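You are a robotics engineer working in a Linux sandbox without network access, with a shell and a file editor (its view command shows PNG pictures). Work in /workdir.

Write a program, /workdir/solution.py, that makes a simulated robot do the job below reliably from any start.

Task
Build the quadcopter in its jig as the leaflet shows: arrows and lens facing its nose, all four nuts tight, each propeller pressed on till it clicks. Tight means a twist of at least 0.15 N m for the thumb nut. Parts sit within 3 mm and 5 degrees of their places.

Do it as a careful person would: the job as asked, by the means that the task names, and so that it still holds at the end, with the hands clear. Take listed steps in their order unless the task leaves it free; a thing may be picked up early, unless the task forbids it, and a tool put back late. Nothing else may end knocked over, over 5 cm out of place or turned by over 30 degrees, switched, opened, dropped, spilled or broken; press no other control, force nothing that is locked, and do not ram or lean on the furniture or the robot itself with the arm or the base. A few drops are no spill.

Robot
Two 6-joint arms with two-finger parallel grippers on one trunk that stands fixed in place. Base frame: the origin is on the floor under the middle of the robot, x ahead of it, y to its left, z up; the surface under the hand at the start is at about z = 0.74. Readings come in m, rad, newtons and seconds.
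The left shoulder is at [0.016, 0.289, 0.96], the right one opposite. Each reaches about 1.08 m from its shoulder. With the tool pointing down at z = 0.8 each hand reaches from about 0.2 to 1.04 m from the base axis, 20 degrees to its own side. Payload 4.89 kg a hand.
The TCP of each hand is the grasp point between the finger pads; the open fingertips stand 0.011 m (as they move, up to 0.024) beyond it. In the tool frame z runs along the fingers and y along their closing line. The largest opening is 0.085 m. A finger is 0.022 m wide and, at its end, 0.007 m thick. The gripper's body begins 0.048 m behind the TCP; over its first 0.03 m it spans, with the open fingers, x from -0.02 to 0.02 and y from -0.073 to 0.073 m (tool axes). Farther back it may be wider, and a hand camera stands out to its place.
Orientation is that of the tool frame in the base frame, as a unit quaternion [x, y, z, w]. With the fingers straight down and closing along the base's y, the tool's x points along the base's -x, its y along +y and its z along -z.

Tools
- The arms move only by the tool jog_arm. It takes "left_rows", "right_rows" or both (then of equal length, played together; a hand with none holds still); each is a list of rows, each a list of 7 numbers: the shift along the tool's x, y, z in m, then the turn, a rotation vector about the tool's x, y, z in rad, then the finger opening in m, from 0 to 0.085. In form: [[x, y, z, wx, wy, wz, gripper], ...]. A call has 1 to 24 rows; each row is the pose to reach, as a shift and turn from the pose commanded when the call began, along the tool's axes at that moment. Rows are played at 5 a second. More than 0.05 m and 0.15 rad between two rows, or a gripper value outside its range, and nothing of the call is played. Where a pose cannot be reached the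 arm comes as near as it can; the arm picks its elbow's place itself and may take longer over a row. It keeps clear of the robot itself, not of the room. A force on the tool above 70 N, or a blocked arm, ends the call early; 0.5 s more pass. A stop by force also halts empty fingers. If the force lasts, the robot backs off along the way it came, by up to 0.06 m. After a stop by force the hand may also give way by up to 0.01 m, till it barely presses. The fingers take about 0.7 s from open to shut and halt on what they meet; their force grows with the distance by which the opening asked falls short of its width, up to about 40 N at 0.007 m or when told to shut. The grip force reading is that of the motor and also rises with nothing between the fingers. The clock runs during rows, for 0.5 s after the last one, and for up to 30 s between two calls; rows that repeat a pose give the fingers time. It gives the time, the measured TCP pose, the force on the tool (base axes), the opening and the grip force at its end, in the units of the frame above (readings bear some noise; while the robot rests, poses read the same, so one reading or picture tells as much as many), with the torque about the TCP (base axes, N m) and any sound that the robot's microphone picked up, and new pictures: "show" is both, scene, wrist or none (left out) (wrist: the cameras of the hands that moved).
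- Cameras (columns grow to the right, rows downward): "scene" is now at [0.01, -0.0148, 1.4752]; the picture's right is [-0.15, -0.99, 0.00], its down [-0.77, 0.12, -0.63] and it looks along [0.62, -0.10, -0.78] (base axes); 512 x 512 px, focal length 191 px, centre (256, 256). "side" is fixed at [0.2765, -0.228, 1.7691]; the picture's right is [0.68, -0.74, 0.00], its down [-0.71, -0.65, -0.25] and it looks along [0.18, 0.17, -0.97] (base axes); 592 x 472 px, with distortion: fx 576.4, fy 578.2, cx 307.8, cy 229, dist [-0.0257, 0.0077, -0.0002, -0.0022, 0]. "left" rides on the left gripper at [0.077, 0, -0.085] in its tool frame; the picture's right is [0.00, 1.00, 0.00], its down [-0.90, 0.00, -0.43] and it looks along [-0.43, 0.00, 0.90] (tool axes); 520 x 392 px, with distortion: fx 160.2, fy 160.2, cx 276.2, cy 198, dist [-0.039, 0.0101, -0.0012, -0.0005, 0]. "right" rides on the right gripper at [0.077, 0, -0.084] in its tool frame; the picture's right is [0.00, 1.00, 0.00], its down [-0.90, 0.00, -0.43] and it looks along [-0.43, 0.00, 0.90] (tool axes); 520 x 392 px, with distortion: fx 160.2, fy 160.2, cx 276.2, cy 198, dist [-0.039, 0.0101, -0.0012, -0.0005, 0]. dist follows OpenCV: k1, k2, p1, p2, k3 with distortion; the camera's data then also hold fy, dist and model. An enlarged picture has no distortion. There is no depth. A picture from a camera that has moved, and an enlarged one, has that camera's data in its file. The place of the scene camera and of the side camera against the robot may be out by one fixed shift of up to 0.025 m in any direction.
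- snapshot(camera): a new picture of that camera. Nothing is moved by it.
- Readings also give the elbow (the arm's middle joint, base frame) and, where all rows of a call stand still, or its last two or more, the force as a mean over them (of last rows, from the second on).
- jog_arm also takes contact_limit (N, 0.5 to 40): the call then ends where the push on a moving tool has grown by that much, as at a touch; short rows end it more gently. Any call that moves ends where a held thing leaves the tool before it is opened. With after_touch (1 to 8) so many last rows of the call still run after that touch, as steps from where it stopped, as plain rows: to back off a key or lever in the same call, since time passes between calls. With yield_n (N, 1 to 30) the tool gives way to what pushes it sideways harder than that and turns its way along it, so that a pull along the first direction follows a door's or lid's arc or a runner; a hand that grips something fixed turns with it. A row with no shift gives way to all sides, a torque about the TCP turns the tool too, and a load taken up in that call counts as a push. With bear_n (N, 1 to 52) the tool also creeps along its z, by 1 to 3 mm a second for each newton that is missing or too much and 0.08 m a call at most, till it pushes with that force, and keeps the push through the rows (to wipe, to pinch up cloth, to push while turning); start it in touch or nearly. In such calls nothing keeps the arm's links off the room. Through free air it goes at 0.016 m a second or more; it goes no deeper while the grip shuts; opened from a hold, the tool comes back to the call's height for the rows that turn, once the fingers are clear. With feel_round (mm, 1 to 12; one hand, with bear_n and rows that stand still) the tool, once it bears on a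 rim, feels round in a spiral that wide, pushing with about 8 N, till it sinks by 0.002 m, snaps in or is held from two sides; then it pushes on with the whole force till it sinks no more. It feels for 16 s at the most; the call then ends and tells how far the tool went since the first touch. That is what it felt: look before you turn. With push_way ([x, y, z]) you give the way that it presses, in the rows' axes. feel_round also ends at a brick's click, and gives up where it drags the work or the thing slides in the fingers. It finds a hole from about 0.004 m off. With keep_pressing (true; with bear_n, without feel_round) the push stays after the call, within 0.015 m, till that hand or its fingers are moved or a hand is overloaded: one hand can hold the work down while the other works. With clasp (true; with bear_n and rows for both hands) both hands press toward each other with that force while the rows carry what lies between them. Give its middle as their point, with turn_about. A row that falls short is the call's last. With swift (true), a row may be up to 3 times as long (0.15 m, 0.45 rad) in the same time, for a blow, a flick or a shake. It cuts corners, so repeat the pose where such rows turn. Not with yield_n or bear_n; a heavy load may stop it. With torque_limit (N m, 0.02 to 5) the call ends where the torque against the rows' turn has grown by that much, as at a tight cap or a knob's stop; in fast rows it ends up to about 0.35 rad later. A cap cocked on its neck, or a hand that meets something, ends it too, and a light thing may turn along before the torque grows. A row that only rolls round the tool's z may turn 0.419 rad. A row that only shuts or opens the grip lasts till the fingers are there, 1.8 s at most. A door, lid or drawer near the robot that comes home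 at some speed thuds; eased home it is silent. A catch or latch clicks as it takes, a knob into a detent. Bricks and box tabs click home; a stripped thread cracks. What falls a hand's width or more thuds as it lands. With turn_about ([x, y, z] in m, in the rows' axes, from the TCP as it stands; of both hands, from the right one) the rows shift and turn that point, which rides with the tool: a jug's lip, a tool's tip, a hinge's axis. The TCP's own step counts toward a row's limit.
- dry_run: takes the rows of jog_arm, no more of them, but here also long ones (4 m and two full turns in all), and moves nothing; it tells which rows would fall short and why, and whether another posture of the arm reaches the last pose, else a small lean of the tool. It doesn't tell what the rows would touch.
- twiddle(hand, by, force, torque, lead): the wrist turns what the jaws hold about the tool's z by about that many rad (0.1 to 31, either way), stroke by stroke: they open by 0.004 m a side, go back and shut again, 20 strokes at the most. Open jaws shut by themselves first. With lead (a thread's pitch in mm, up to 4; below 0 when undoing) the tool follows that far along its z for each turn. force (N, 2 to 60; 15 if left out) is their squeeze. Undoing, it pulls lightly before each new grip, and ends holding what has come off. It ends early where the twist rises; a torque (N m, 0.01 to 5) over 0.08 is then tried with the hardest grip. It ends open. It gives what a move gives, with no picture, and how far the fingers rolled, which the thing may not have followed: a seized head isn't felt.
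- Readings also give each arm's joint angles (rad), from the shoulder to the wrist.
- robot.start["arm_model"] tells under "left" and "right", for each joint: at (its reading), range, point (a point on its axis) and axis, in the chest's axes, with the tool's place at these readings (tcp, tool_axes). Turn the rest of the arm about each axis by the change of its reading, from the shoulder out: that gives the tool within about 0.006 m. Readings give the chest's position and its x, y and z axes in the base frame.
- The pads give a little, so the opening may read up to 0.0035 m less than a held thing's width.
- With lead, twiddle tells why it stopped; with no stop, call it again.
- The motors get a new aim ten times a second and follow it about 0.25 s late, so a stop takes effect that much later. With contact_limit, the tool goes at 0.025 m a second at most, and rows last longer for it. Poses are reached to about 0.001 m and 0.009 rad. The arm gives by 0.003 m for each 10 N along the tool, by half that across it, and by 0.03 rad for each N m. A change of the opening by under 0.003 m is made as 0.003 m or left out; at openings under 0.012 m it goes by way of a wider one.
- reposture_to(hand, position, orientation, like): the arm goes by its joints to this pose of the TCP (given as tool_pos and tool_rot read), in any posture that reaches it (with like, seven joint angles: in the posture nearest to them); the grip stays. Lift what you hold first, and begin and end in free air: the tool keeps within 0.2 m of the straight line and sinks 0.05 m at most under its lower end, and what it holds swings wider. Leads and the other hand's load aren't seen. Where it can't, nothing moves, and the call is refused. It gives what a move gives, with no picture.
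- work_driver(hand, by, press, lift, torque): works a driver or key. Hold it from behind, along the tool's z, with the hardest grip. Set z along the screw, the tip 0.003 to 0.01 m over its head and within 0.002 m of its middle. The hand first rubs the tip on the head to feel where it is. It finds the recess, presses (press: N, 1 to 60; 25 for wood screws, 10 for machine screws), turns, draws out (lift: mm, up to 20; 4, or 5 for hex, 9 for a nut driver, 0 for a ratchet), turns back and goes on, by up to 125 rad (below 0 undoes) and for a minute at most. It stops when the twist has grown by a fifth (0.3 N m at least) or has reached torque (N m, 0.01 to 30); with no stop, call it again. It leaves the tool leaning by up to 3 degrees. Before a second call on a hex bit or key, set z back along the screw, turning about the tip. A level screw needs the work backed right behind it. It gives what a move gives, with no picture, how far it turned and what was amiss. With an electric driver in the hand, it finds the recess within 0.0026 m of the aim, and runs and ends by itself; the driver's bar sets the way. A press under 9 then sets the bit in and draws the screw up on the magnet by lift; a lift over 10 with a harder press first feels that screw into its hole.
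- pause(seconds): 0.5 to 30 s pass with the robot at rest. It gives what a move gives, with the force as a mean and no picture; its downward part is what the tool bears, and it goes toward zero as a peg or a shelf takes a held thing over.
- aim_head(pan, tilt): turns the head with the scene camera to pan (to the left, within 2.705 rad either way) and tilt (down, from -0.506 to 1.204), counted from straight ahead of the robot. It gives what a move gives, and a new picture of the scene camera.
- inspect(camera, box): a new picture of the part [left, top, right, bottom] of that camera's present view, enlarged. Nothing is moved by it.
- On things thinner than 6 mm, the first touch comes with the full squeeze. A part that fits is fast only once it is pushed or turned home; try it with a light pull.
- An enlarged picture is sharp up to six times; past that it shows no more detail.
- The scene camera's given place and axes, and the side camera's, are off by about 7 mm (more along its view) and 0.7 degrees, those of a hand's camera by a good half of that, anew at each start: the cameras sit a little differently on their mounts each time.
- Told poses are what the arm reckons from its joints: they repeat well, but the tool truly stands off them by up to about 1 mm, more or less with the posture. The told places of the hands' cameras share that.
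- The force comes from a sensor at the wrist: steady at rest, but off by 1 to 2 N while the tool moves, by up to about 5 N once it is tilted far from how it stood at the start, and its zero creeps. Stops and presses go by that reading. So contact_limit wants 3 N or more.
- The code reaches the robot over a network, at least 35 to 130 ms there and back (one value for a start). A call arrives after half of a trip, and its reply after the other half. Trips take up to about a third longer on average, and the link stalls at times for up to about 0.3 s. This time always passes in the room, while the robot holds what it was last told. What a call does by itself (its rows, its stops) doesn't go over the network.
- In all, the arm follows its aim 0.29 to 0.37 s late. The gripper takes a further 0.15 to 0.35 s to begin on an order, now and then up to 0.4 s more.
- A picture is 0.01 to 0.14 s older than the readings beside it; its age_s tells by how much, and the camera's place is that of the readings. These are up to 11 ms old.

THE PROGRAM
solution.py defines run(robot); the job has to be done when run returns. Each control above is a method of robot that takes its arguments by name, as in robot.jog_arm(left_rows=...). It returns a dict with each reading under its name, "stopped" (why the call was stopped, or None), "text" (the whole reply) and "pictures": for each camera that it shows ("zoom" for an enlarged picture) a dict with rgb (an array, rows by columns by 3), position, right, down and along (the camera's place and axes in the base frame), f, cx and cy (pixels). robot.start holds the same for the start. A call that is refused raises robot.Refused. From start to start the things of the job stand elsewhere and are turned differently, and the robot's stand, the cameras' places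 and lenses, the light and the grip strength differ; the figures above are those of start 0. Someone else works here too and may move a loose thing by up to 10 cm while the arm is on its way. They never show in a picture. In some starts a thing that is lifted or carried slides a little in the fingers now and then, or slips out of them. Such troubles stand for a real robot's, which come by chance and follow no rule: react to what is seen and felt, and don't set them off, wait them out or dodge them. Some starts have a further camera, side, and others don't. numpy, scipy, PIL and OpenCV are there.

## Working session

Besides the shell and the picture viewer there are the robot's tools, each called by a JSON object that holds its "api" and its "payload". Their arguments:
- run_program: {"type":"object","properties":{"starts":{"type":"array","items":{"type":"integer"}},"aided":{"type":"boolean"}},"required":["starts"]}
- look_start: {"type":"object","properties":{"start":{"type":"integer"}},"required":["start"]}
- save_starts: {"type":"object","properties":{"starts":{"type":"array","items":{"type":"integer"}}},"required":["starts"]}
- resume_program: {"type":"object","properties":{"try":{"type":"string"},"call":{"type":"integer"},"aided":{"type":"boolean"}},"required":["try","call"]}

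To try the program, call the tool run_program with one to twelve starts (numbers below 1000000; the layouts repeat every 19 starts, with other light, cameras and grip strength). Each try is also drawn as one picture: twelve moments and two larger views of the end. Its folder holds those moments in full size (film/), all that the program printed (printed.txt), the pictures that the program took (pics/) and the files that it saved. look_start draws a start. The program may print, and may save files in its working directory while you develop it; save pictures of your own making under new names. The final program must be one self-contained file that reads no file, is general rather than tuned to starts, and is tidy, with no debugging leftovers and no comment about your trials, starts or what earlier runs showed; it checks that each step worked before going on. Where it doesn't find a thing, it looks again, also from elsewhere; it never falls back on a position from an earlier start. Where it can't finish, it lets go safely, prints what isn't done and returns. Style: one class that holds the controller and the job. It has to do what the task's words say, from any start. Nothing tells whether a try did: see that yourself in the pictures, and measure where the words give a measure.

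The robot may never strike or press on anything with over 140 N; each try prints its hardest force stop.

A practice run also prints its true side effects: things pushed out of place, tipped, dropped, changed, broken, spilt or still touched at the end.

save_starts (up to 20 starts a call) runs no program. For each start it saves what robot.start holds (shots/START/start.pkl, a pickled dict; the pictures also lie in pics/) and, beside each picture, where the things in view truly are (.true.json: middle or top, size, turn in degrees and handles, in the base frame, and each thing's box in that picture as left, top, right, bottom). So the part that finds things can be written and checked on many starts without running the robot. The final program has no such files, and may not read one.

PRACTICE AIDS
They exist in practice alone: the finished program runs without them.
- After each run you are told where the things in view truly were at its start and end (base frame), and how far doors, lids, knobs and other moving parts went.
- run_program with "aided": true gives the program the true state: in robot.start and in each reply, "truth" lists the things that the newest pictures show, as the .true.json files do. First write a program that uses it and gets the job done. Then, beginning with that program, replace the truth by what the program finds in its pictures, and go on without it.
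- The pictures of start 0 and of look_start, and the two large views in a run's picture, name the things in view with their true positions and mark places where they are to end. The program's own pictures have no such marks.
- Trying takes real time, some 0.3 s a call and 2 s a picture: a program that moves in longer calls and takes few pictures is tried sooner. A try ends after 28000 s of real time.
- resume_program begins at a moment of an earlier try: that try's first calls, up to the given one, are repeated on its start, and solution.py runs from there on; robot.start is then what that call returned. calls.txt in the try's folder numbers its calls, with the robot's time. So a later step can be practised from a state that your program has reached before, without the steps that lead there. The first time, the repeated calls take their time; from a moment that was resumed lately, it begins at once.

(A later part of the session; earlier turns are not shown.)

```bash
cd /workdir && grep -nE '^==|SETBACK|RECOVER|PINCH|PUSH|chose|plan' runs/018_start164/log.txt | cut -c1-230 | sed -n 1,140p
```

```text
41: 103.6 c84     chose right camera [119.2 -69.9 -12.8] tilt 0.1 yaw 89.1 c1.21 s0.48 l0.12
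43: 112.3 c90     plan cost 12.2 MAT w27 open 36 tilt 20 head -0.02 tip [ 4.5  1.7 12.3] -> [87.8 -190.6 -13.8] tilt 0.1 yaw 89.9 tilt 20 head -0.00
45: 117.7 c94     plan cost 12.2 MAT w27 open 36 tilt 20 head -0.01 tip [ 4.5  1.7 12.3] -> [87.8 -190.6 -13.8] tilt 0.1 yaw 89.9 tilt 20 head 0.00
47: 124.2 c97     plan cost 12.2 MAT w27 open 36 tilt 20 head -0.02 tip [ 4.5  1.7 12.3] -> [87.8 -190.6 -13.8] tilt 0.1 yaw 89.9 tilt 20 head -0.00
54: 149.2 c112    chose left motor arm [46.5 300.1 -3.5] tilt 1.4 yaw -89.2 c0.64 s0.58 l0.14
56: 156.3 c118    plan cost 0.8 fit w16 open 25 tilt 0 head -1.57 tip [48.  0. -5.] -> [27.0 27.0 0.0] tilt 0.0 yaw 45.0 tilt 0 head 0.79
58: 158.6 c121    plan cost 0.8 fit w16 open 25 tilt 0 head -1.57 tip [48.  0. -5.] -> [27.0 27.0 0.0] tilt 0.0 yaw 45.0 tilt 0 head 0.79
68: 190.4 c140    chose left motor arm [-4.2 299.5 -4.3] tilt 0.1 yaw -90.1 c0.73 s0.51 l0.47
70: 196.1 c145    plan cost 0.3 fit w16 open 25 tilt 0 head -1.57 tip [48.  0. -5.] -> [27.0 -27.0 0.0] tilt 0.0 yaw -45.0 tilt 0 head -0.79
72: 199.2 c148    plan cost 0.3 fit w16 open 25 tilt 0 head -1.57 tip [48.  0. -5.] -> [27.0 -27.0 0.0] tilt 0.0 yaw -45.0 tilt 0 head -0.79
82: 225.9 c164    chose left motor arm [-55.8 299.7 -4.6] tilt 0.0 yaw -90.0 c0.77 s0.46 l0.65
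85: 231.3 c170    plan cost 0.6 fit w16 open 25 tilt 0 head -1.57 tip [48.  0. -5.] -> [-27.0 -27.0 0.0] tilt 0.0 yaw -135.0 tilt 0 head -2.36
87: 233.9 c173    plan cost 0.6 fit w16 open 25 tilt 0 head -1.57 tip [48.  0. -5.] -> [-27.0 -27.0 0.0] tilt 0.0 yaw -135.0 tilt 0 head -2.36
97: 265.0 c191    chose left motor arm [-107.8 299.5 -4.3] tilt 0.1 yaw -90.0 c0.79 s0.50 l0.53
102: 270.4 c199    plan cost 0.9 fit w16 open 25 tilt 0 head 1.57 tip [48.  0. -5.] -> [-27.0 27.0 0.0] tilt 0.0 yaw 135.0 tilt 0 head -0.79
104: 273.8 c202    plan cost 0.9 fit w16 open 25 tilt 0 head 1.57 tip [48.  0. -5.] -> [-27.0 27.0 0.0] tilt 0.0 yaw 135.0 tilt 0 head -0.79
113: 304.7 c221    chose right speed controller [31.3 -126.7 -13.3] tilt 0.0 yaw -6.3 c0.92 s0.44 l0.14
115: 313.3 c227    plan cost 3.0 fit w22 open 31 tilt 0 head -0.11 tip [0.  0.  9.5] -> [0.0 0.0 0.0] tilt 0.0 yaw 0.0 tilt 0 head 0.00
117: 316.0 c230    plan cost 3.0 fit w22 open 31 tilt 0 head -0.11 tip [0.  0.  9.5] -> [0.0 0.0 0.0] tilt 0.0 yaw 0.0 tilt 0 head 0.00
127: 342.8 c248    chose right flight controller [163.3 -182.2 -19.0] tilt 27.1 yaw 24.3 c0.82 s0.38 l0.14
129: 348.6 c253    plan cost 3.6 fit w20 open 29 tilt 27 head -1.12 tip [0.  0.  9.5] -> [0.0 -0.0 8.7] tilt 0.0 yaw 0.0 tilt 0 head -1.57
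131: 352.5 c257    plan cost 3.6 fit w20 open 29 tilt 27 head -1.12 tip [0.  0.  9.5] -> [0.0 -0.0 8.7] tilt 0.0 yaw 0.0 tilt 0 head -1.57
133: 357.9 c260    plan cost 3.6 fit w20 open 29 tilt 27 head -1.12 tip [0.  0.  9.5] -> [0.0 -0.0 8.7] tilt 0.0 yaw 0.0 tilt 0 head -1.57
143: 387.8 c278    chose right camera [88.0 -190.9 -12.5] tilt 0.2 yaw 90.0 c1.39 s0.52 l0.20
146: 394.6 c284    plan cost 1.0 fit w24 open 33 tilt 0 head 1.58 tip [ 0.  0. 12.] -> [55.0 0.0 0.0] tilt 0.0 yaw 0.0 tilt 0 head 0.00
148: 402.5 c289    plan cost 1.0 fit w24 open 33 tilt 0 head 1.58 tip [ 0.  0. 12.] -> [55.0 0.0 0.0] tilt 0.0 yaw 0.0 tilt 0 head 0.00
150: 410.5 c293    plan cost 1.0 fit w24 open 33 tilt 0 head 1.58 tip [ 0.  0. 12.] -> [55.0 0.0 0.0] tilt 0.0 yaw 0.0 tilt 0 head 0.00
166: 467.5 c319    chose right sleeve [141.8 87.8 -27.0] tilt 0.1 yaw -0.1 c0.95 s0.47 l0.29
168: 473.9 c324    plan cost 2.0 fit w13 open 22 tilt 0 head 0.00 tip [ 0.  0. 14.] -> [27.0 27.0 6.0] tilt 0.0 yaw 15.0 tilt 0 head 0.26
170: 476.9 c327    plan cost 1.9 fit w13 open 22 tilt 0 head 0.26 tip [ 0.  0. 14.] -> [27.0 27.0 6.0] tilt 0.0 yaw 0.0 tilt 0 head 0.26
180: 503.5 c345    chose right sleeve [167.1 64.3 -28.0] tilt 0.0 yaw -0.1 c0.89 s0.53 l0.34
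182: 510.4 c350    plan cost 2.2 fit w13 open 22 tilt 0 head 0.00 tip [ 0.  0. 17.] -> [27.0 -27.0 6.0] tilt 0.0 yaw -45.0 tilt 0 head -0.78
184: 513.2 c353    plan cost 2.2 fit w13 open 22 tilt 0 head 0.00 tip [ 0.  0. 17.] -> [27.0 -27.0 6.0] tilt 0.0 yaw -45.0 tilt 0 head -0.78
194: 540.2 c370    chose right sleeve [91.4 162.2 -14.0] tilt 0.0 yaw -0.1 c0.86 s0.43 l0.22
196: 547.0 c375    plan cost 0.4 fit w13 open 22 tilt 0 head 0.52 tip [ 0.  0. 14.] -> [-27.0 -27.0 6.0] tilt 0.0 yaw 0.0 tilt 0 head 0.52
198: 549.6 c378    plan cost 0.4 fit w13 open 22 tilt 0 head 0.52 tip [ 0.  0. 14.] -> [-27.0 -27.0 6.0] tilt 0.0 yaw 0.0 tilt 0 head 0.52
207: 578.9 c398    chose left sleeve [155.5 302.4 -20.5] tilt 90.0 yaw 90.4 c0.86 s0.34 l0.16
209: 589.8 c404    plan cost 28.4 MAT w13 open 22 tilt 55 head -0.02 tip [ 3.5 -0.1 18. ] -> [68.3 150.0 11.8] tilt 180.0 yaw 157.5 tilt 35 head -0.37
211: 594.2 c408    plan cost 39.1 MAT w13 open 22 tilt 0 head -0.02 tip [ 3.  -0.1 12.5] -> [100.1 297.5 -7.3] tilt 90.0 yaw -179.9 tilt 0 head 1.55
213: 599.1 c411    plan cost 39.1 MAT w13 open 22 tilt 0 head -0.02 tip [ 3.  -0.1 12.5] -> [100.0 297.5 -7.3] tilt 90.0 yaw -180.0 tilt 0 head 1.55
220: 627.5 c426    chose left sleeve [100.2 297.6 -2.0] tilt 89.8 yaw 166.5 c0.88 s0.57 l1.59
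222: 635.9 c431    plan cost 19.4 MAT w13 open 22 tilt 55 head -1.57 tip [-0.  -3.5 18. ] -> [104.3 278.0 11.7] tilt 180.0 yaw 45.0 tilt 35 head -0.78
224: 640.7 c435    plan cost 19.4 MAT w13 open 22 tilt 55 head -1.57 tip [-0.  -3.5 18. ] -> [104.3 278.0 11.7] tilt 180.0 yaw 45.0 tilt 35 head -0.79
226: 650.7 c439    plan cost 19.7 MAT w13 open 22 tilt 55 head 1.57 tip [ 0.   3.5 18. ] -> [104.3 278.0 11.7] tilt 180.0 yaw -67.5 tilt 35 head 0.39
229: 678.9 c448  !! SETBACK in grip : the sleeve was not gripped squarely
230: 678.9 c448  RECOVER; last located sleeve [102.1 322.3 -8.0] tilt 90.0 yaw -0.0 c0.96 s0.54 l1.65
234: 690.8 c455    chose left sleeve [105.0 322.0 -7.3] tilt 90.2 yaw 0.4 c0.96 s0.54 l1.65
236: 699.9 c460    plan cost 20.2 MAT w13 open 22 tilt 55 head -1.57 tip [ 0.  -3.5 18. ] -> [68.3 150.0 11.8] tilt 180.0 yaw 22.5 tilt 35 head -1.18
238: 704.9 c464    plan cost 20.2 MAT w13 open 22 tilt 55 head -1.57 tip [ 0.  -3.5 18. ] -> [68.3 150.0 11.8] tilt 180.0 yaw 22.5 tilt 35 head -1.18
240: 715.1 c468    plan cost 23.6 MAT w13 open 22 tilt 55 head 1.57 tip [-0.   3.5 18. ] -> [68.3 150.0 11.8] tilt 180.0 yaw -90.0 tilt 35 head -0.00
242: 742.5 c476  !! SETBACK in grip : the sleeve was not gripped squarely
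243: 742.5 c476  RECOVER; last located sleeve [102.5 322.3 -7.4] tilt 89.9 yaw 0.2 c0.96 s0.52 l1.63
247: 754.5 c483    chose left sleeve [104.6 322.3 -7.3] tilt 90.2 yaw 0.6 c0.96 s0.52 l1.63
249: 763.1 c488    plan cost 20.2 MAT w13 open 22 tilt 55 head -1.56 tip [ 0.  -3.5 18. ] -> [68.3 150.0 11.8] tilt 180.0 yaw 22.5 tilt 35 head -1.19
251: 768.0 c492    plan cost 20.2 MAT w13 open 22 tilt 55 head -1.56 tip [ 0.  -3.5 18. ] -> [68.3 150.0 11.8] tilt 180.0 yaw 22.5 tilt 35 head -1.19
253: 778.2 c496    plan cost 26.6 MAT w13 open 22 tilt 55 head 1.58 tip [-0.   3.5 18. ] -> [68.3 150.0 11.8] tilt 180.0 yaw -90.0 tilt 35 head -0.01
255: 805.6 c504  !! SETBACK in grip : the sleeve was not gripped squarely
256: 805.6 c504  RECOVER; last located sleeve [102.1 322.5 -7.7] tilt 90.0 yaw 0.5 c0.95 s0.50 l1.60
260: 817.5 c511    chose left sleeve [104.3 322.3 -7.3] tilt 90.0 yaw 1.0 c0.95 s0.50 l1.60
262: 826.2 c516    plan cost 28.7 MAT w13 open 22 tilt 55 head 1.59 tip [-0.1  3.5 18. ] -> [104.3 278.0 11.7] tilt 180.0 yaw -67.5 tilt 35 head 0.37
264: 831.1 c520    plan cost 28.7 MAT w13 open 22 tilt 55 head 1.59 tip [-0.1  3.5 18. ] -> [104.3 278.0 11.7] tilt 180.0 yaw -67.5 tilt 35 head 0.38
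266: 837.5 c523    plan cost 19.4 MAT w13 open 22 tilt 55 head -1.55 tip [ 0.1 -3.5 18. ] -> [104.3 278.0 11.7] tilt 180.0 yaw 45.0 tilt 35 head -0.80
270: 860.9 c532  !! SETBACK in play : the sleeve slipped out of the fingers
271: 860.9 c532  RECOVER; last located sleeve [102.3 297.4 -7.6] tilt 90.0 yaw 0.9 c0.93 s0.47 l1.56
275: 868.6 c538    chose left sleeve [101.3 312.7 -6.0] tilt 90.0 yaw 4.7 c0.98 s0.56 l1.69
277: 877.3 c543    plan cost 20.1 MAT w13 open 22 tilt 55 head -1.49 tip [ 0.3 -3.5 18. ] -> [56.3 146.0 11.8] tilt 180.0 yaw 22.5 tilt 35 head -1.26
279: 882.3 c547    plan cost 20.1 MAT w13 open 22 tilt 55 head -1.50 tip [ 0.3 -3.5 18. ] -> [56.3 146.0 11.8] tilt 180.0 yaw 22.5 tilt 35 head -1.25
281: 892.4 c551    plan cost 29.6 MAT w13 open 22 tilt 55 head 1.65 tip [-0.3  3.5 18. ] -> [56.3 146.0 11.8] tilt 180.0 yaw -90.0 tilt 35 head -0.08
288: 930.8 c567    chose left sleeve [56.8 146.1 11.4] tilt 179.7 yaw -90.2 c0.97 s0.49 l1.61
290: 938.4 c572    plan cost 0.4 fit w13 open 22 tilt 0 head -0.79 tip [ 0.  0. 14.] -> [-27.0 27.0 6.0] tilt 0.0 yaw -0.0 tilt 0 head -0.79
292: 942.0 c575    plan cost 0.4 fit w13 open 22 tilt 0 head -0.79 tip [ 0.  0. 14.] -> [-27.0 27.0 6.0] tilt 0.0 yaw -0.0 tilt 0 head -0.79
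302: 967.6 c591    chose right top plate [97.4 -281.6 -8.4] tilt 0.1 yaw -179.9 c0.75 s0.61 l0.35
304: 977.8 c597    plan cost 0.4 fit w18 open 27 tilt 0 head 0.00 tip [0.  0.  3.9] -> [0.0 -0.0 31.0] tilt 0.0 yaw 90.0 tilt 0 head 0.00
306: 980.0 c600    plan cost 0.4 fit w18 open 27 tilt 0 head 0.00 tip [0.  0.  3.9] -> [0.0 -0.0 31.0] tilt 0.0 yaw -90.0 tilt 0 head 0.00
316:1007.0 c620    chose right thumb nut [-127.0 150.4 -13.7] tilt 0.1 yaw -0.1 c0.87 s0.69 l0.27
318:1014.9 c625    plan cost 0.5 fit w19 open 28 tilt 0 head 1.31 tip [0. 0. 4.] -> [27.0 27.0 34.0] tilt 0.0 yaw -30.0 tilt 0 head 0.79
320:1017.7 c628    plan cost 0.5 fit w19 open 28 tilt 0 head 1.31 tip [0. 0. 4.] -> [27.0 27.0 34.0] tilt 0.0 yaw -30.0 tilt 0 head 0.79
332:1201.4 c649    chose right thumb nut [25.4 27.5 34.0] tilt 0.1 yaw -30.3 c0.92 s0.66 l0.22
334:1207.4 c654    plan cost 0.8 fit w19 open 28 tilt 0 head 0.52 tip [0. 0. 4.] -> [27.0 27.0 34.0] tilt 0.0 yaw 0.0 tilt 0 head 0.52
339:1213.2 c658    chose right thumb nut [-167.1 -102.9 -26.6] tilt 0.1 yaw -0.1 c0.64 s0.71 l0.20
347:1221.0 c669    plan cost 20.7 MAT w19 open 28 tilt 10 head -0.00 tip [-8.   0.   3.8] -> [-52.1 -138.0 -13.4] tilt 0.1 yaw -22.6 tilt 10 head -0.39
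352:1225.7 c675    plan cost 20.7 MAT w19 open 28 tilt 10 head -0.00 tip [-8.   0.   3.8] -> [-52.1 -138.0 -13.4] tilt 0.1 yaw -22.6 tilt 10 head -0.39
359:1250.6 c689    chose right thumb nut [-51.4 -138.0 -13.7] tilt 0.3 yaw -22.6 c0.82 s0.81 l0.23
361:1257.6 c694    plan cost 0.5 fit w19 open 28 tilt 0 head -0.26 tip [0. 0. 4.] -> [27.0 -27.0 34.0] tilt 0.0 yaw 15.0 tilt 0 head 0.00
363:1260.4 c697    plan cost 0.5 fit w19 open 28 tilt 0 head -0.26 tip [0. 0. 4.] -> [27.0 -27.0 34.0] tilt 0.0 yaw 15.0 tilt 0 head 0.00
376:1451.0 c716    chose right thumb nut [-173.1 -191.0 -20.7] tilt 56.9 yaw -6.8 c0.86 s0.50 l0.01
380:1459.3 c723    plan cost 47.8 MAT w19 open 28 tilt 27 head -0.22 tip [-4.9  0.5 15.8] -> [84.6 -163.1 -3.9] tilt 90.0 yaw 173.7 tilt 19 head 1.47
383:1466.7 c728    plan cost 48.7 MAT w19 open 28 tilt 27 head -0.23 tip [-5.1  0.6 14.6] -> [84.6 -163.1 -3.8] tilt 90.0 yaw 173.2 tilt 19 head 1.46
386:1476.1 c733    plan cost 48.6 MAT w19 open 28 tilt 27 head -0.23 tip [-5.1  0.6 14.6] -> [84.6 -163.1 -3.9] tilt 90.0 yaw 173.4 tilt 19 head 1.46
388:1483.7 c736  !! SETBACK in approach : the fingers met something beside the part
389:1483.7 c736  RECOVER; last located thumb nut [-160.8 -192.0 -22.9] tilt 46.8 yaw 8.2 c0.91 s0.64 l0.22
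392:1491.6 c742    chose left thumb nut [-171.4 225.0 -13.2] tilt 179.9 yaw 59.5 c0.93 s0.53 l0.01
394:1503.9 c748    plan cost 1.0 fit w19 open 28 tilt 0 head 0.00 tip [0. 0. 4.] -> [-27.0 -27.0 34.0] tilt 0.0 yaw -0.0 tilt 0 head -0.00
396:1506.4 c751    plan cost 1.0 fit w19 open 28 tilt 0 head 0.00 tip [0. 0. 4.] -> [-27.0 -27.0 34.0] tilt 0.0 yaw -0.0 tilt 0 head -0.00
408:1688.0 c775    chose right thumb nut [-160.3 -192.1 -22.8] tilt 46.8 yaw 8.2 c0.91 s0.64 l0.22
411:1701.0 c782    plan cost 43.3 MAT w19 open 28 tilt 27 head -0.22 tip [-5.1  0.5 14.6] -> [98.0 -205.4 -3.9] tilt 90.0 yaw 61.3 tilt 19 head -0.49
414:1708.1 c787    plan cost 43.2 MAT w19 open 28 tilt 27 head -0.24 tip [-5.1  0.6 14.7] -> [97.9 -205.6 -3.9] tilt 90.0 yaw 60.1 tilt 19 head -0.52
417:1717.5 c792    plan cost 43.2 MAT w19 open 28 tilt 27 head -0.24 tip [-5.1  0.6 14.7] -> [97.9 -205.5 -3.9] tilt 90.0 yaw 60.2 tilt 19 head -0.51
419:1725.5 c795  !! SETBACK in approach : the fingers met something beside the part
420:1725.5 c795  RECOVER; last located thumb nut [-160.6 -192.2 -22.3] tilt 47.0 yaw 8.4 c0.90 s0.62 l0.21
423:1733.5 c801    chose right thumb nut [-160.6 -192.2 -22.3] tilt 47.0 yaw 8.4 c0.90 s0.62 l0.21
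426:1742.6 c807    plan cost 46.3 MAT w19 open 28 tilt 27 head -0.22 tip [-5.1  0.5 14.6] -> [98.0 -205.4 -3.9] tilt 90.0 yaw 61.3 tilt 19 head -0.50
429:1749.8 c812    plan cost 46.2 MAT w19 open 28 tilt 27 head -0.24 tip [-5.1  0.6 14.6] -> [97.9 -205.5 -3.9] tilt 90.0 yaw 60.4 tilt 19 head -0.51
432:1759.2 c817    plan cost 46.3 MAT w19 open 28 tilt 27 head -0.23 tip [-5.1  0.6 14.6] -> [97.9 -205.5 -3.8] tilt 90.0 yaw 60.8 tilt 19 head -0.50
434:1767.1 c820  !! SETBACK in approach : the fingers met something beside the part
435:1767.1 c820  RECOVER; last located thumb nut [-160.7 -192.0 -22.8] tilt 46.6 yaw 8.1 c0.90 s0.61 l0.21
438:1775.1 c826    chose right thumb nut [-160.8 -192.0 -22.6] tilt 46.6 yaw 8.1 c0.90 s0.61 l0.21
442:1784.1 c833    plan cost 49.3 MAT w19 open 28 tilt 27 head -0.22 tip [-5.1  0.5 14.6] -> [98.0 -205.4 -3.8] tilt 90.0 yaw 61.2 tilt 19 head -0.50
446:1791.2 c839    plan cost 49.2 MAT w19 open 28 tilt 27 head -0.23 tip [-5.1  0.6 14.6] -> [97.9 -205.5 -3.9] tilt 90.0 yaw 60.5 tilt 19 head -0.51
450:1800.7 c845    plan cost 49.3 MAT w19 open 28 tilt 27 head -0.22 tip [-5.1  0.6 14.6] -> [97.9 -205.5 -3.8] tilt 90.0 yaw 61.0 tilt 19 head -0.50
452:1808.8 c848  !! SETBACK in approach : the fingers met something beside the part
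453:1808.8 c848  RECOVER; last located thumb nut [-160.7 -192.1 -22.6] tilt 46.6 yaw 8.0 c0.90 s0.60 l0.20
456:1816.7 c854    chose right thumb nut [-160.7 -192.1 -22.6] tilt 46.6 yaw 8.0 c0.90 s0.60 l0.20
460:1825.9 c861    plan cost 52.3 MAT w19 open 28 tilt 27 head -0.22 tip [-5.1  0.5 14.6] -> [98.0 -205.4 -3.8] tilt 90.0 yaw 61.4 tilt 19 head -0.49
464:1833.2 c867    plan cost 52.2 MAT w19 open 28 tilt 27 head -0.24 tip [-5.1  0.6 14.6] -> [97.9 -205.5 -3.9] tilt 90.0 yaw 60.2 tilt 19 head -0.52
468:1842.8 c873    plan cost 50.0 MAT w19 open 24 tilt 35 head -0.37 tip [-3.2  1.3 15.6] -> [98.3 -204.6 -3.9] tilt 90.0 yaw 68.5 tilt 8 head -0.37
470:1852.5 c876  !! SETBACK in approach : the fingers met something beside the part
471:1852.5 c876  RECOVER; last located thumb nut [-160.8 -192.2 -22.5] tilt 46.7 yaw 8.3 c0.90 s0.61 l0.22
474:1861.0 c882    chose right thumb nut [-160.8 -192.2 -22.5] tilt 46.7 yaw 8.3 c0.90 s0.61 l0.22
478:1870.3 c889    plan cost 52.3 MAT w19 open 28 tilt 27 head -0.22 tip [-5.1  0.5 14.6] -> [98.0 -205.4 -3.9] tilt 90.0 yaw 61.2 tilt 19 head -0.50
482:1877.6 c895    plan cost 52.3 MAT w19 open 28 tilt 27 head -0.24 tip [-5.1  0.6 14.6] -> [97.9 -205.5 -3.9] tilt 90.0 yaw 60.2 tilt 19 head -0.51
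486:1887.2 c901    plan cost 52.2 MAT w19 open 28 tilt 27 head -0.23 tip [-5.1  0.6 14.6] -> [97.9 -205.5 -3.9] tilt 90.0 yaw 60.9 tilt 19 head -0.50
488:1895.3 c904  !! SETBACK in approach : the fingers met something beside the part
489:1895.3 c904  RECOVER; last located thumb nut [-160.7 -192.0 -22.4] tilt 46.8 yaw 8.2 c0.91 s0.63 l0.21
492:1903.3 c910    chose right thumb nut [-160.7 -192.0 -22.4] tilt 46.8 yaw 8.2 c0.91 s0.63 l0.21
496:1912.8 c917    plan cost 55.2 MAT w19 open 28 tilt 27 head -0.22 tip [-5.1  0.5 14.6] -> [98.0 -205.4 -3.9] tilt 90.0 yaw 61.2 tilt 19 head -0.50
500:1920.1 c923    plan cost 55.2 MAT w19 open 28 tilt 27 head -0.23 tip [-5.1  0.6 14.6] -> [97.9 -205.5 -3.9] tilt 90.0 yaw 60.5 tilt 19 head -0.51
504:1929.8 c929    plan cost 55.2 MAT w19 open 28 tilt 27 head -0.23 tip [-5.1  0.6 14.6] -> [97.9 -205.5 -3.9] tilt 90.0 yaw 60.9 tilt 19 head -0.50
506:1937.9 c932  !! SETBACK in approach : the fingers met something beside the part
507:1937.9 c932  RECOVER; last located thumb nut [-160.7 -191.9 -22.5] tilt 46.8 yaw 8.1 c0.90 s0.60 l0.20
512:1946.5 c940    chose right thumb nut [-160.7 -191.9 -22.5] tilt 46.8 yaw 8.1 c0.90 s0.60 l0.20
517:1956.0 c948    plan cost 66.3 MAT w19 open 28 tilt 27 head -0.22 tip [-5.1  0.5 14.6] -> [98.0 -205.4 -3.9] tilt 90.0 yaw 61.3 tilt 19 head -0.49
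521:1963.7 c954    plan cost 66.2 MAT w19 open 28 tilt 27 head -0.24 tip [-5.1  0.6 14.7] -> [97.9 -205.5 -3.9] tilt 90.0 yaw 60.3 tilt 19 head -0.51
525:1973.3 c960    plan cost 66.2 MAT w19 open 28 tilt 27 head -0.23 tip [-5.1  0.6 14.6] -> [97.9 -205.5 -3.9] tilt 90.0 yaw 60.7 tilt 19 head -0.51
527:1981.3 c963  !! SETBACK in approach : the fingers met something beside the part
528:1981.3 c963  RECOVER; last located thumb nut [-160.5 -192.1 -22.3] tilt 46.8 yaw 8.2 c0.90 s0.60 l0.21
531:1989.3 c969    chose right thumb nut [-160.5 -192.1 -22.3] tilt 46.8 yaw 8.2 c0.90 s0.60 l0.21
542:1999.0 c982    plan None
554:2006.8 c995    plan None
565:2006.8 c1005   plan None
```

```bash
cd /workdir && sed -n 1,430p src/e_job.py
```

```text
# ---------------------------------------------------------------- the robot and its job

TABLE_LEVEL = 0.74      # roughly; the hand cameras measure it
CRUISE = 0.125          # height of the TCP over the mat between places
STANDOFF = 0.045        # from where a grasp is approached
HOVER = 50              # mm over the frame at which a held part is measured
WIDE_OPEN = 0.085
NUT_PITCH, NUT_TORQUE = 0.8, 0.24


class Setback(Exception):
    """A step did not work, but may on another try."""


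def find_mat(view):
    """The middle of the blue mat in a picture of the whole bench."""
    cell = 5 * MM
    x, y = np.mgrid[0.1:1.0:cell, -0.75:0.75:cell]
    ground = np.dstack([x, y, np.full(x.shape, TABLE_LEVEL + MAT_THICKNESS)])
    tint = sample(chroma(view.rgb), view.pixels(ground))
    blue = np.clip(tint[..., 1] - tint[..., 0], -0.4, 0.2)
    inner, outer = (cv2.blur(blue, tuple(round(side / cell) for side in MAT_SIZE[::-1] + rim)) for rim in (0, 0.08))
    return ground.reshape(-1, 3)[np.argmax(2 * inner - outer)]


class QuadcopterBuilder:
    """Drives the two arms, one at a time, through the steps of the leaflet."""

    def __init__(self, robot):
        self.robot, self.readings = robot, dict(robot.start)
        self.hands = []
        for name, side in (("right", -1), ("left", 1)):
            lens, tool = View(robot.start["pictures"][name]), self.pose_of(name)
            shoulder = np.array(robot.start["arm_model"][name]["point"][0])
            self.hands.append(Hand(name, side, shoulder, lens, tool.inv() @ lens.told, tool, WIDE_OPEN))
        self.hand = self.hands[0]
        self.seats, self.loose, self.racks = leaflet_steps(), [], []
        self.bench = self.obstacles = None
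        self.surveys = self.clicks = 0

    # ------------------------------------------------------------ controls

    def call(self, control, **arguments):
        reply = getattr(self.robot, control)(**arguments)
        self.readings.update(reply)
        self.clicks += any(sound in str(reply.get("heard")) for sound in ("snap", "click"))
        return reply

    def pose_of(self, name):
        position, orientation = self.readings[f"{name}_tool_pos"], self.readings[f"{name}_tool_rot"]
        return Pose(position, Rotation.from_quat(orientation).as_matrix())

    @property
    def tool(self):
        return self.pose_of(self.hand.name)

    @property
    def width(self):
        return self.readings[f"{self.hand.name}_gripper_width"]

    def rows(self, poses):
        """These poses as the argument of jog_arm or dry_run."""
        back, rows, twist = self.hand.aim.inv(), [], np.zeros(3)
        for local in (back @ pose for pose in poses):
            ways = rotvec(local.R) * np.ones((2, 1))
            ways[1] -= 2 * np.pi * unit(ways[1])
            twist = ways[np.argmin(np.linalg.norm(ways - twist, axis=1))]
            rows.append(np.r_[local.p, twist, self.hand.opening].tolist())
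        return rows

    def anchor(self):
        """Where the robot chose the commanded pose itself, takes it from the readings."""
        step = self.tool.step_to(self.hand.aim)
        self.hand.aim = self.tool.nudged(np.where(np.abs(step) < [0.9 * MM] * 3 + [0.009] * 3, step, 0))

    def play(self, poses, **options):
        """Leads the hand through poses that lie one row apart. Tells whether a touch ended the move."""
        hand = self.hand
        while poses:
            rows = self.rows(poses[:24])
            too_far = np.linalg.norm(np.diff(np.array(rows)[:, 3:6], axis=0), axis=1) > 0.149
            count = 1 + int(np.argmax(np.r_[too_far, True]))
            reply = self.call("jog_arm", **{f"{hand.name}_rows": rows[:count]}, **options)
            stopped, short = reply["stopped"], "out of reach" in reply["text"]
            at_rest = count > 1 and poses[count - 1] is poses[count - 2]
            hand.aim, poses = poses[count - 1], poses[count:]
            astray = np.abs(self.tool.step_to(hand.aim)) > np.repeat([0.004, 0.03] if at_rest else [0.012, 0.06], 3)
            if stopped or short or astray.any() or "bear_n" in options:
                self.anchor()
            if hand.load and (self.width < (hand.load.plan.grip.width - 5) * MM or "left the" in (stopped or "")):
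                part = self.unload()
                part.pose, part.colour, part.support = self.obstacles.dropped(part.kind.model, part.pose), 0.0, 0.0
                raise Setback(f"the {part.kind.name} slipped out of the fingers")
            if short or (stopped and not options):
                raise Setback(stopped or "the arm fell short")
            if stopped:
                return True
        return False

    def move(self, goal, step=0.045, hold=0, **options):
        return self.play((self.hand.line(self.hand.aim, goal, step) or [goal]) + [goal] * hold, **options)

    def shift(self, way, step=0.045, hold=0, **options):
        return self.move(self.hand.aim.shifted(way), step, hold, **options)

    def set_fingers(self, opening):
        self.hand.opening = float(np.clip(opening, 0, WIDE_OPEN))
        self.move(self.hand.aim, hold=1)

    def settle(self, goal):
        """Comes as near to a pose as the arm can, whose aims go in whole millimetres."""
        self.move(goal, hold=1)
        for _ in range(3):
            miss = self.tool.step_to(goal)
            miss[np.abs(miss) < [0.58 * MM] * 3 + [0.0055] * 3] = 0
            if not miss.any():
                break
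            self.move(self.hand.aim.nudged(np.r_[np.round(miss[:3] / MM) * MM, miss[3:]]))
        self.anchor()

    @property
    def cruise_level(self):
        return (self.bench.mat_level if self.bench else TABLE_LEVEL + MAT_THICKNESS) + CRUISE

    def route(self, start, goal):
        """Poses that lead over the things on the bench, and round the leaflet where it is in the way."""
        step = start.step_to(goal)
        if np.linalg.norm(step[:2]) < 0.01 and np.linalg.norm(step[3:]) < 0.15:
            return self.hand.line(start, goal) or [goal]
        routes, body = [], hull(WIDE_OPEN)
        if load := self.hand.load:
            body = np.concatenate([body, load.held(load.part.kind.model.corners).astype(np.float32)])
        for rise, retreat in ((0, 0), (0.05, 0), (0.05, 0.08), (0.14, 0.15)):
            first, last = (pose.shifted(Z * max(0, self.cruise_level + rise - pose.p[2])) for pose in (start, goal))
            stops = [first, first.shifted(-X * retreat), last.shifted(-X * retreat), last]
            across = [pose for a, b in itertools.pairwise(stops) for pose in self.hand.line(a, b)]
            nearness = self.obstacles.cost(across[:-1], body).max(initial=0) if self.obstacles else 0
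            poses = self.hand.line(start, first) + across + self.hand.line(last, goal)
            routes.append((nearness + 0.3 * len(routes), poses))
            if nearness == 0:
                break
        return min(routes, key=lambda route: route[0])[1]

    def travel(self, goal, hold=1):
        self.play(self.route(self.hand.aim, goal) + [goal] * hold)

    def in_reach(self, goals):
        """Whether the arm can travel to one, two, three or four poses in turn."""
        legs = [self.route(a, b) for a, b in itertools.pairwise([self.hand.aim] + goals)]
        path = [pose for leg in legs for pose in leg[::-(len(leg) * len(legs) // 24 + 1)][::-1]]
        try:
            return "fall short" not in self.call("dry_run", **{f"{self.hand.name}_rows": self.rows(path)})["text"]
        except self.robot.Refused:
            return False

    def rise(self):
        """Straight up to the height for travelling. A part that holds the hand back is left where it is."""
        while (way := self.cruise_level - self.hand.aim.p[2]) > MM and self.shift(Z * way, 0.01, contact_limit=15):
            if not self.hand.load:
                raise Setback("the hand is caught")
            self.let_go()

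    def park(self):
        self.travel(pointing_down([0.42, 0.55 * self.hand.side, 1.02]), hold=0)

    def use(self, hand):
        if hand is not self.hand:
            self.park()
            self.hand = hand

    # ------------------------------------------------------------ looking

    def things(self, without=None):
        """Model and pose of everything known to be on the mat or round it."""
        frame = self.hand.frame
        return ([(FRAME.model, frame)] + [(seat.kind.model, frame @ seat.pose) for seat in self.seats if seat.pose]
                + [(part.kind.model, part.pose) for part in self.loose if part is not without])

    def planner(self, without=None):
        self.obstacles = Obstacles(self.bench, self.things(without))
        return Planner(self.obstacles, self.hand)

    def look(self, point, half):
        """An enlarged picture of what lies within half of a point."""
        hand, lens = self.hand, self.hand.lens
        lens.camera = self.tool @ hand.eye @ hand.mount
        size = lens.size * np.clip(2 * half * lens.scale(point) / lens.size[1], 1 / 6, 1)
        corner = np.clip(lens.pixels(point) - size / 2, 0, lens.size - size)
        box = np.round(np.r_[corner, corner + size]).astype(int).tolist()
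        view = View(self.call("inspect", camera=hand.name, box=box)["pictures"]["zoom"], hand.mount, hand.cast)
        fingers = hand_model(round(self.width / MM))
        view.blockers = [(fingers, self.tool)]
        view.behind_hand = view.silhouette(fingers.solids, self.tool, MM)
        return view

    def look_at(self, part):
        """A close picture of a part, in which all other known things are set aside."""
        view = self.look(part.middle, max(0.025, part.kind.model.radius + 0.008))
        own = view.silhouette(part.kind.model.bodies, part.pose)
        colours, depth = view.colours[own], view.depth(part.middle)
        for model, pose in self.things(without=part):
            view.explain(model, pose)
        view.colours[own] = colours
        for model, pose in self.things(without=part):
            view.block(model, pose, depth)
        for other in self.loose:
            if view.depth(other.middle) < depth and np.linalg.norm(other.middle - part.middle) < 0.08:
                view.block(other.kind.model, other.pose)
        return view

    def stand_to_see(self, point, distance, lean, heading):
        """Brings the camera over a point, as near to that side as it can, but not to where a look has failed."""
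        hand, ways = self.hand, list(itertools.product(around(12), (0, 0.05), (0, 0.4)))
        tools = [hand.viewpoint(point, distance + rise, max(lean, least), heading + yaw) for yaw, rise, least in ways]
        costs = self.planner().cost(tools, WIDE_OPEN)
        costs += [abs(wrap(yaw)) + 20 * rise + least for yaw, rise, least in ways]
        for misstep in hand.missteps:
            costs += [np.linalg.norm(tool(hand.eye.p) - misstep(hand.eye.p)) < 0.02 for tool in tools]
        for k in np.argsort(costs)[:12]:
            if self.in_reach([tools[k]]):
                return self.travel(tools[k])
        raise Setback("there is no place to look from")

    def find_frame(self, guess):
        """Looks for the frame in its jig from ever higher up. Returns its pose and the picture."""
        for distance in (0.3, 0.38, 0.46):
            self.travel(self.hand.viewpoint(guess, distance, 0, 0))
            view = self.look(guess, 0.4 * distance)
            view.cast = self.hand.cast = np.median(chroma(view.rgb).reshape(-1, 2), 0) - MAT_CHROMA
            level = TABLE_LEVEL + MAT_THICKNESS
            blobs = view.blobs(FRAME.colours, level + MAT_BELOW_FRAME)
            found = [locate(FRAME, [view], place, 0, [level]) for place, area in blobs if 0.4 < area / FRAME.area < 2]
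            best = max(found, key=lambda part: part.colour, default=None)
            if best and best.colour > 0.5:
                return best.pose, view
        raise Setback("the frame was not found")

    def calibrate(self, guess):
        """Measures the frame and how this hand's camera sits: by four pictures, and a touch for the height."""
        hand = self.hand
        hand.opening, hand.mount = 0.06, Pose()
        frame, wide = self.find_frame(guess)
        views, middle = [wide], frame(Z * 0.01)
        for heading, distance, lean in ((-1.5, 0.18, 0.35), (1.5, 0.2, 0.3), (0, 0.19, 0.1)):
            self.travel(hand.viewpoint(middle, distance, lean, heading))
            views.append(self.look(middle, 0.066))
        mount, frame, support = fit_mount(FRAME.model, frame, views)
        if support < 0.25:
            raise Setback("the camera could not be calibrated")
        hand.opening = 0.0
        self.travel(pointing_down(frame(Z * 0.09), frame.yaw), hold=2)
        for depth, step in ((0.09, 0.005), (0.008, MM)):
            if not self.shift(-Z * depth, step, contact_limit=4):
                raise Setback("the frame was not felt")
            error = self.tool.p[2] - reach(0) * MM - frame.p[2]
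            self.shift(Z * 0.003, hold=1)
        self.shift(Z * 0.06, 0.02)
        if abs(error) > 0.02:
            raise Setback("something lies on the frame")
        hand.mount, hand.frame = mount.shifted(-error * hand.eye.R[2]), frame.shifted(error * Z)

    def set_up(self):
        for self.hand in self.hands:
            self.park()
        guess = find_mat(View(self.call("aim_head", pan=0.0, tilt=0.95)["pictures"]["scene"]))
        for hand in self.hands:
            self.use(hand)
            self.retry(lambda: self.calibrate(guess), 3)
            self.bench = self.bench or Bench(hand.frame)
            guess = hand.frame.p
            self.sweep()
        self.racks = [(part.kind.model, part.pose) for part in self.loose if part.kind in RACKED]

    def sweep(self):
        """Searches this hand's half of the bench, from other places each time."""
        hand = self.hand
        hand.opening = WIDE_OPEN
        dx, dy, heading = [(0, 0, 0), (-0.04, 0.06, 0.6), (0.03, -0.05, -0.6)][self.surveys % 3]
        for x, y in ((-0.08, 0.1), (0.12, 0.1), (0.12, 0.3), (-0.08, 0.3)):
            point = np.r_[hand.frame.p[:2] + [x + dx, (y + dy) * hand.side], self.bench.mat_level]
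            self.travel(hand.viewpoint(point, 0.3, 0.17, heading))
            view = self.look(point, 0.16)
            if not self.surveys:
                self.bench.record(view)
                self.bench.outline_leaflet()
            self.spot(view)

    def survey(self):
        self.surveys += 1
        for hand in sorted(self.hands, key=lambda hand: hand is not self.hand):
            self.use(hand)
            self.sweep()

    def look_round(self, point):
        point = np.r_[point[:2], self.bench.mat_level]
        self.hand.opening = WIDE_OPEN
        self.stand_to_see(point, 0.28, 0.1, 0)
        self.spot(self.look(point, 0.15))

    def spot(self, view, keep=None):
        """Brings the loose parts up to date by a picture just taken from above, and maps all else as obstacles."""
        self.loose = [part for part in self.loose
                      if part is keep or not view.shows(part.middle, part.kind.model.radius / 2)
                      or colour_fit(part.kind.model, part.pose, [view]) > 0.1]
        for model, pose in self.things():
            view.explain(model, pose)
        wanted = list(dict.fromkeys(seat.kind for seat in self.seats if not seat.pose))
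        for colour in dict.fromkeys(kind.colours[0] for kind in wanted):
            family, tried = [kind for kind in wanted if kind.colours[0] == colour], []
            while patch := next(self.patches(view, family, tried), None):
                tried.append(patch[0])
                if part := self.identify(*patch):
                    self.loose.append(part)
                    view.explain(part.kind.model, part.pose)
        surplus = [part for kind in wanted for part in self.ranked(kind)[self.needed(kind):]]
        self.loose = [part for part in self.loose if part is keep or part not in surplus or part.merit > 1.25]
        self.bench.record(view)

    def needed(self, kind):
        return sum(seat.kind is kind and not seat.pose for seat in self.seats)

    def ranked(self, kind):
        """The loose parts of a kind, those first that are the least in doubt."""
        return sorted((part for part in self.loose if part.kind is kind),
                      key=lambda part: -part.merit - 0.3 * (part.pose.R[2, 2] > 0.98))

    def patches(self, view, family, tried):
        """Patches of colour near the mat that may be parts: their places, and the kinds that fit their size."""
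        bench = self.bench
        for place, area in view.blobs([colour for kind in family for colour in kind.colours], bench.mat_level + 0.008):
            kinds = [kind for kind in family if 0.3 < area / kind.area < 3]
            near_mat = np.all(np.abs(place - self.hand.frame.p)[:2] < MAT_SIZE / 2 + 0.18)
            if (kinds and near_mat and view.shows(place, 0.012) and not bench.leaflet[tuple(bench.cells(place))]
                    and all(np.linalg.norm(place - other) > 0.004 for other in tried)):
                yield place, kinds

    def identify(self, place, kinds):
        """The new part that a closer picture shows at that place, if any."""
        view = self.look(place, max(0.04, *(kind.model.radius + 0.01 for kind in kinds)))
        for model, pose in self.things():
            view.explain(model, pose)
        part = max((locate(kind, [view], place, *self.floors(kind, place)) for kind in kinds),
                   key=lambda part: part.support + colour_fit(part.kind.model, part.pose, [view], cap=1))
        round_it = view.colours[view.ring(part.kind.model.bodies, part.pose, 3 * MM, 12 * MM) & ~view.behind_hand]
        on_bench = np.isin(round_it, (MAT, WOOD, BLACK, KNOWN)).sum() > 0.55 * len(round_it)
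        return part if part.likely and on_bench and not any(part.overlaps(other) for other in self.loose) else None

    def floors(self, kind, place):
        """The height of the ground there, and the heights at which a part of that kind may rest."""
        floors, frame = self.bench.levels(place, min(kind.model.radius, 0.025)), self.hand.frame
        if kind in RACKED:
            floors.append(self.bench.mat_level + RACK_HEIGHT)
        if np.abs(place - frame.p)[:2].max() < 0.06:
            floors += list(frame.p[2] + np.array([3, 18, 34]) * MM)
        return floors[0], floors

    # ------------------------------------------------------------ taking a part

    def free_sites(self, part):
        reserved = self.racks + [(seat.kind.model, self.hand.frame @ seat.pose_at(seat.height))
                                 for seat in self.seats if not seat.carrier]
        return self.obstacles.free_sites(part.kind.model.radius, part.middle, reserved)

    def plans(self, part, seat):
        """Ways to bring a part to its seat, or else to a better place on the bench, best first."""
        planner = self.planner(without=part)
        direct = sorted(planner.to_seat(part, self.hand.frame @ seat.pose_at(seat.height)))[:16] if seat else []
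        yield from (plan for plan in direct if plan.cost < 9)
        yield from sorted([plan for plan in direct if plan.cost >= 9] + planner.to_bench(part, self.free_sites(part)))

    def plan(self, part, seat):
        """The best of them that the arm can follow."""
        for plan in self.plans(part, seat):
            pick, place = plan.pick, plan.target @ plan.grasp
            approaches = [end.backed(distance) for end in (pick, place) for distance in (STANDOFF / 2, STANDOFF)]
            if (self.obstacles.cost(approaches, hull(plan.opening)).max() < 100
                    and self.in_reach([pick.backed(STANDOFF), pick, place, place.backed(STANDOFF)])):
                return plan
        return None

    def grounded(self, part, view):
        """A part's pose, slid along the line of sight onto the bench where it nearly rests there."""
        foot = min(part.pose(part.kind.model.corners), key=lambda corner: corner[2])
        sunk, sight = self.bench.ground[tuple(self.bench.cells(foot))] - foot[2], part.middle - view.camera.p
        level = part.pose.R[2] @ part.kind.resting_side(part.pose)[0] > 0.999
        return part.pose.shifted(sight / sight[2] * sunk) if -4.5 * MM * level < sunk < 3 * MM else part.pose

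    def relocate(self, part, views):
        kind = part.kind
        lowest, (ground, any_floor) = part.pose(kind.model.corners)[:, 2].min(), self.floors(kind, part.middle)
        for floors in ([max(lowest, ground)] + [None] * (len(views) > 1), any_floor):
            found = locate(kind, views, part.middle, ground, floors, [part.pose])
            if found.likely and colour_fit(kind.model, found.pose, views[-1:]) > 0.35:
                part.pose = self.grounded(found, views[-1])
                part.colour, part.support, part.lead = found.colour, found.support, found.lead
                self.loose = [other for other in self.loose if other is part or not part.overlaps(other)]
                return
        self.loose.remove(part)
        raise Setback(f"the {kind.name} is no longer where it was")

    def measure(self, part, seat):
        """Looks at a loose part from above, from the side if it leaves a doubt, and from the start of the grasp."""
        hand, kind = self.hand, part.kind
        plan = next(self.plans(part, seat), None)
        heading = hand.heading(plan.pick) if plan and plan.fits else 0.0
        hand.opening = 0.06
        self.stand_to_see(part.middle, 0.2, 0, heading)
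        views = [self.look_at(part)]
        self.relocate(part, views)
        self.spot(self.look(part.middle, 0.09), keep=part)
        plan = self.plan(part, seat)
        doubtful = kind is CAMERA or part.pose.R[2, 2] < 0.98 or not plan
        for side in (0, 1.2):
            if doubtful or part.lead < 0.1:
                telling = part.pose.yaw + np.pi if kind is CAMERA else heading + 1
                self.stand_to_see(part.middle, 0.19, 0.55, telling + side)
                views.append(self.look_at(part))
                self.relocate(part, views)
                plan, doubtful = self.plan(part, seat), False
        if plan:
            self.travel(plan.pick.backed(STANDOFF))
            views.append(self.look_at(part))
            self.relocate(part, views)

    def approach(self, pick, opening):
        """Brings the open fingers down round a part."""
        self.hand.opening = opening
        self.travel(pick.backed(STANDOFF), hold=3)
        if self.move(pick.backed(3 * MM), 0.005, contact_limit=6):
            self.move(pick.backed(STANDOFF), 0.01)
```

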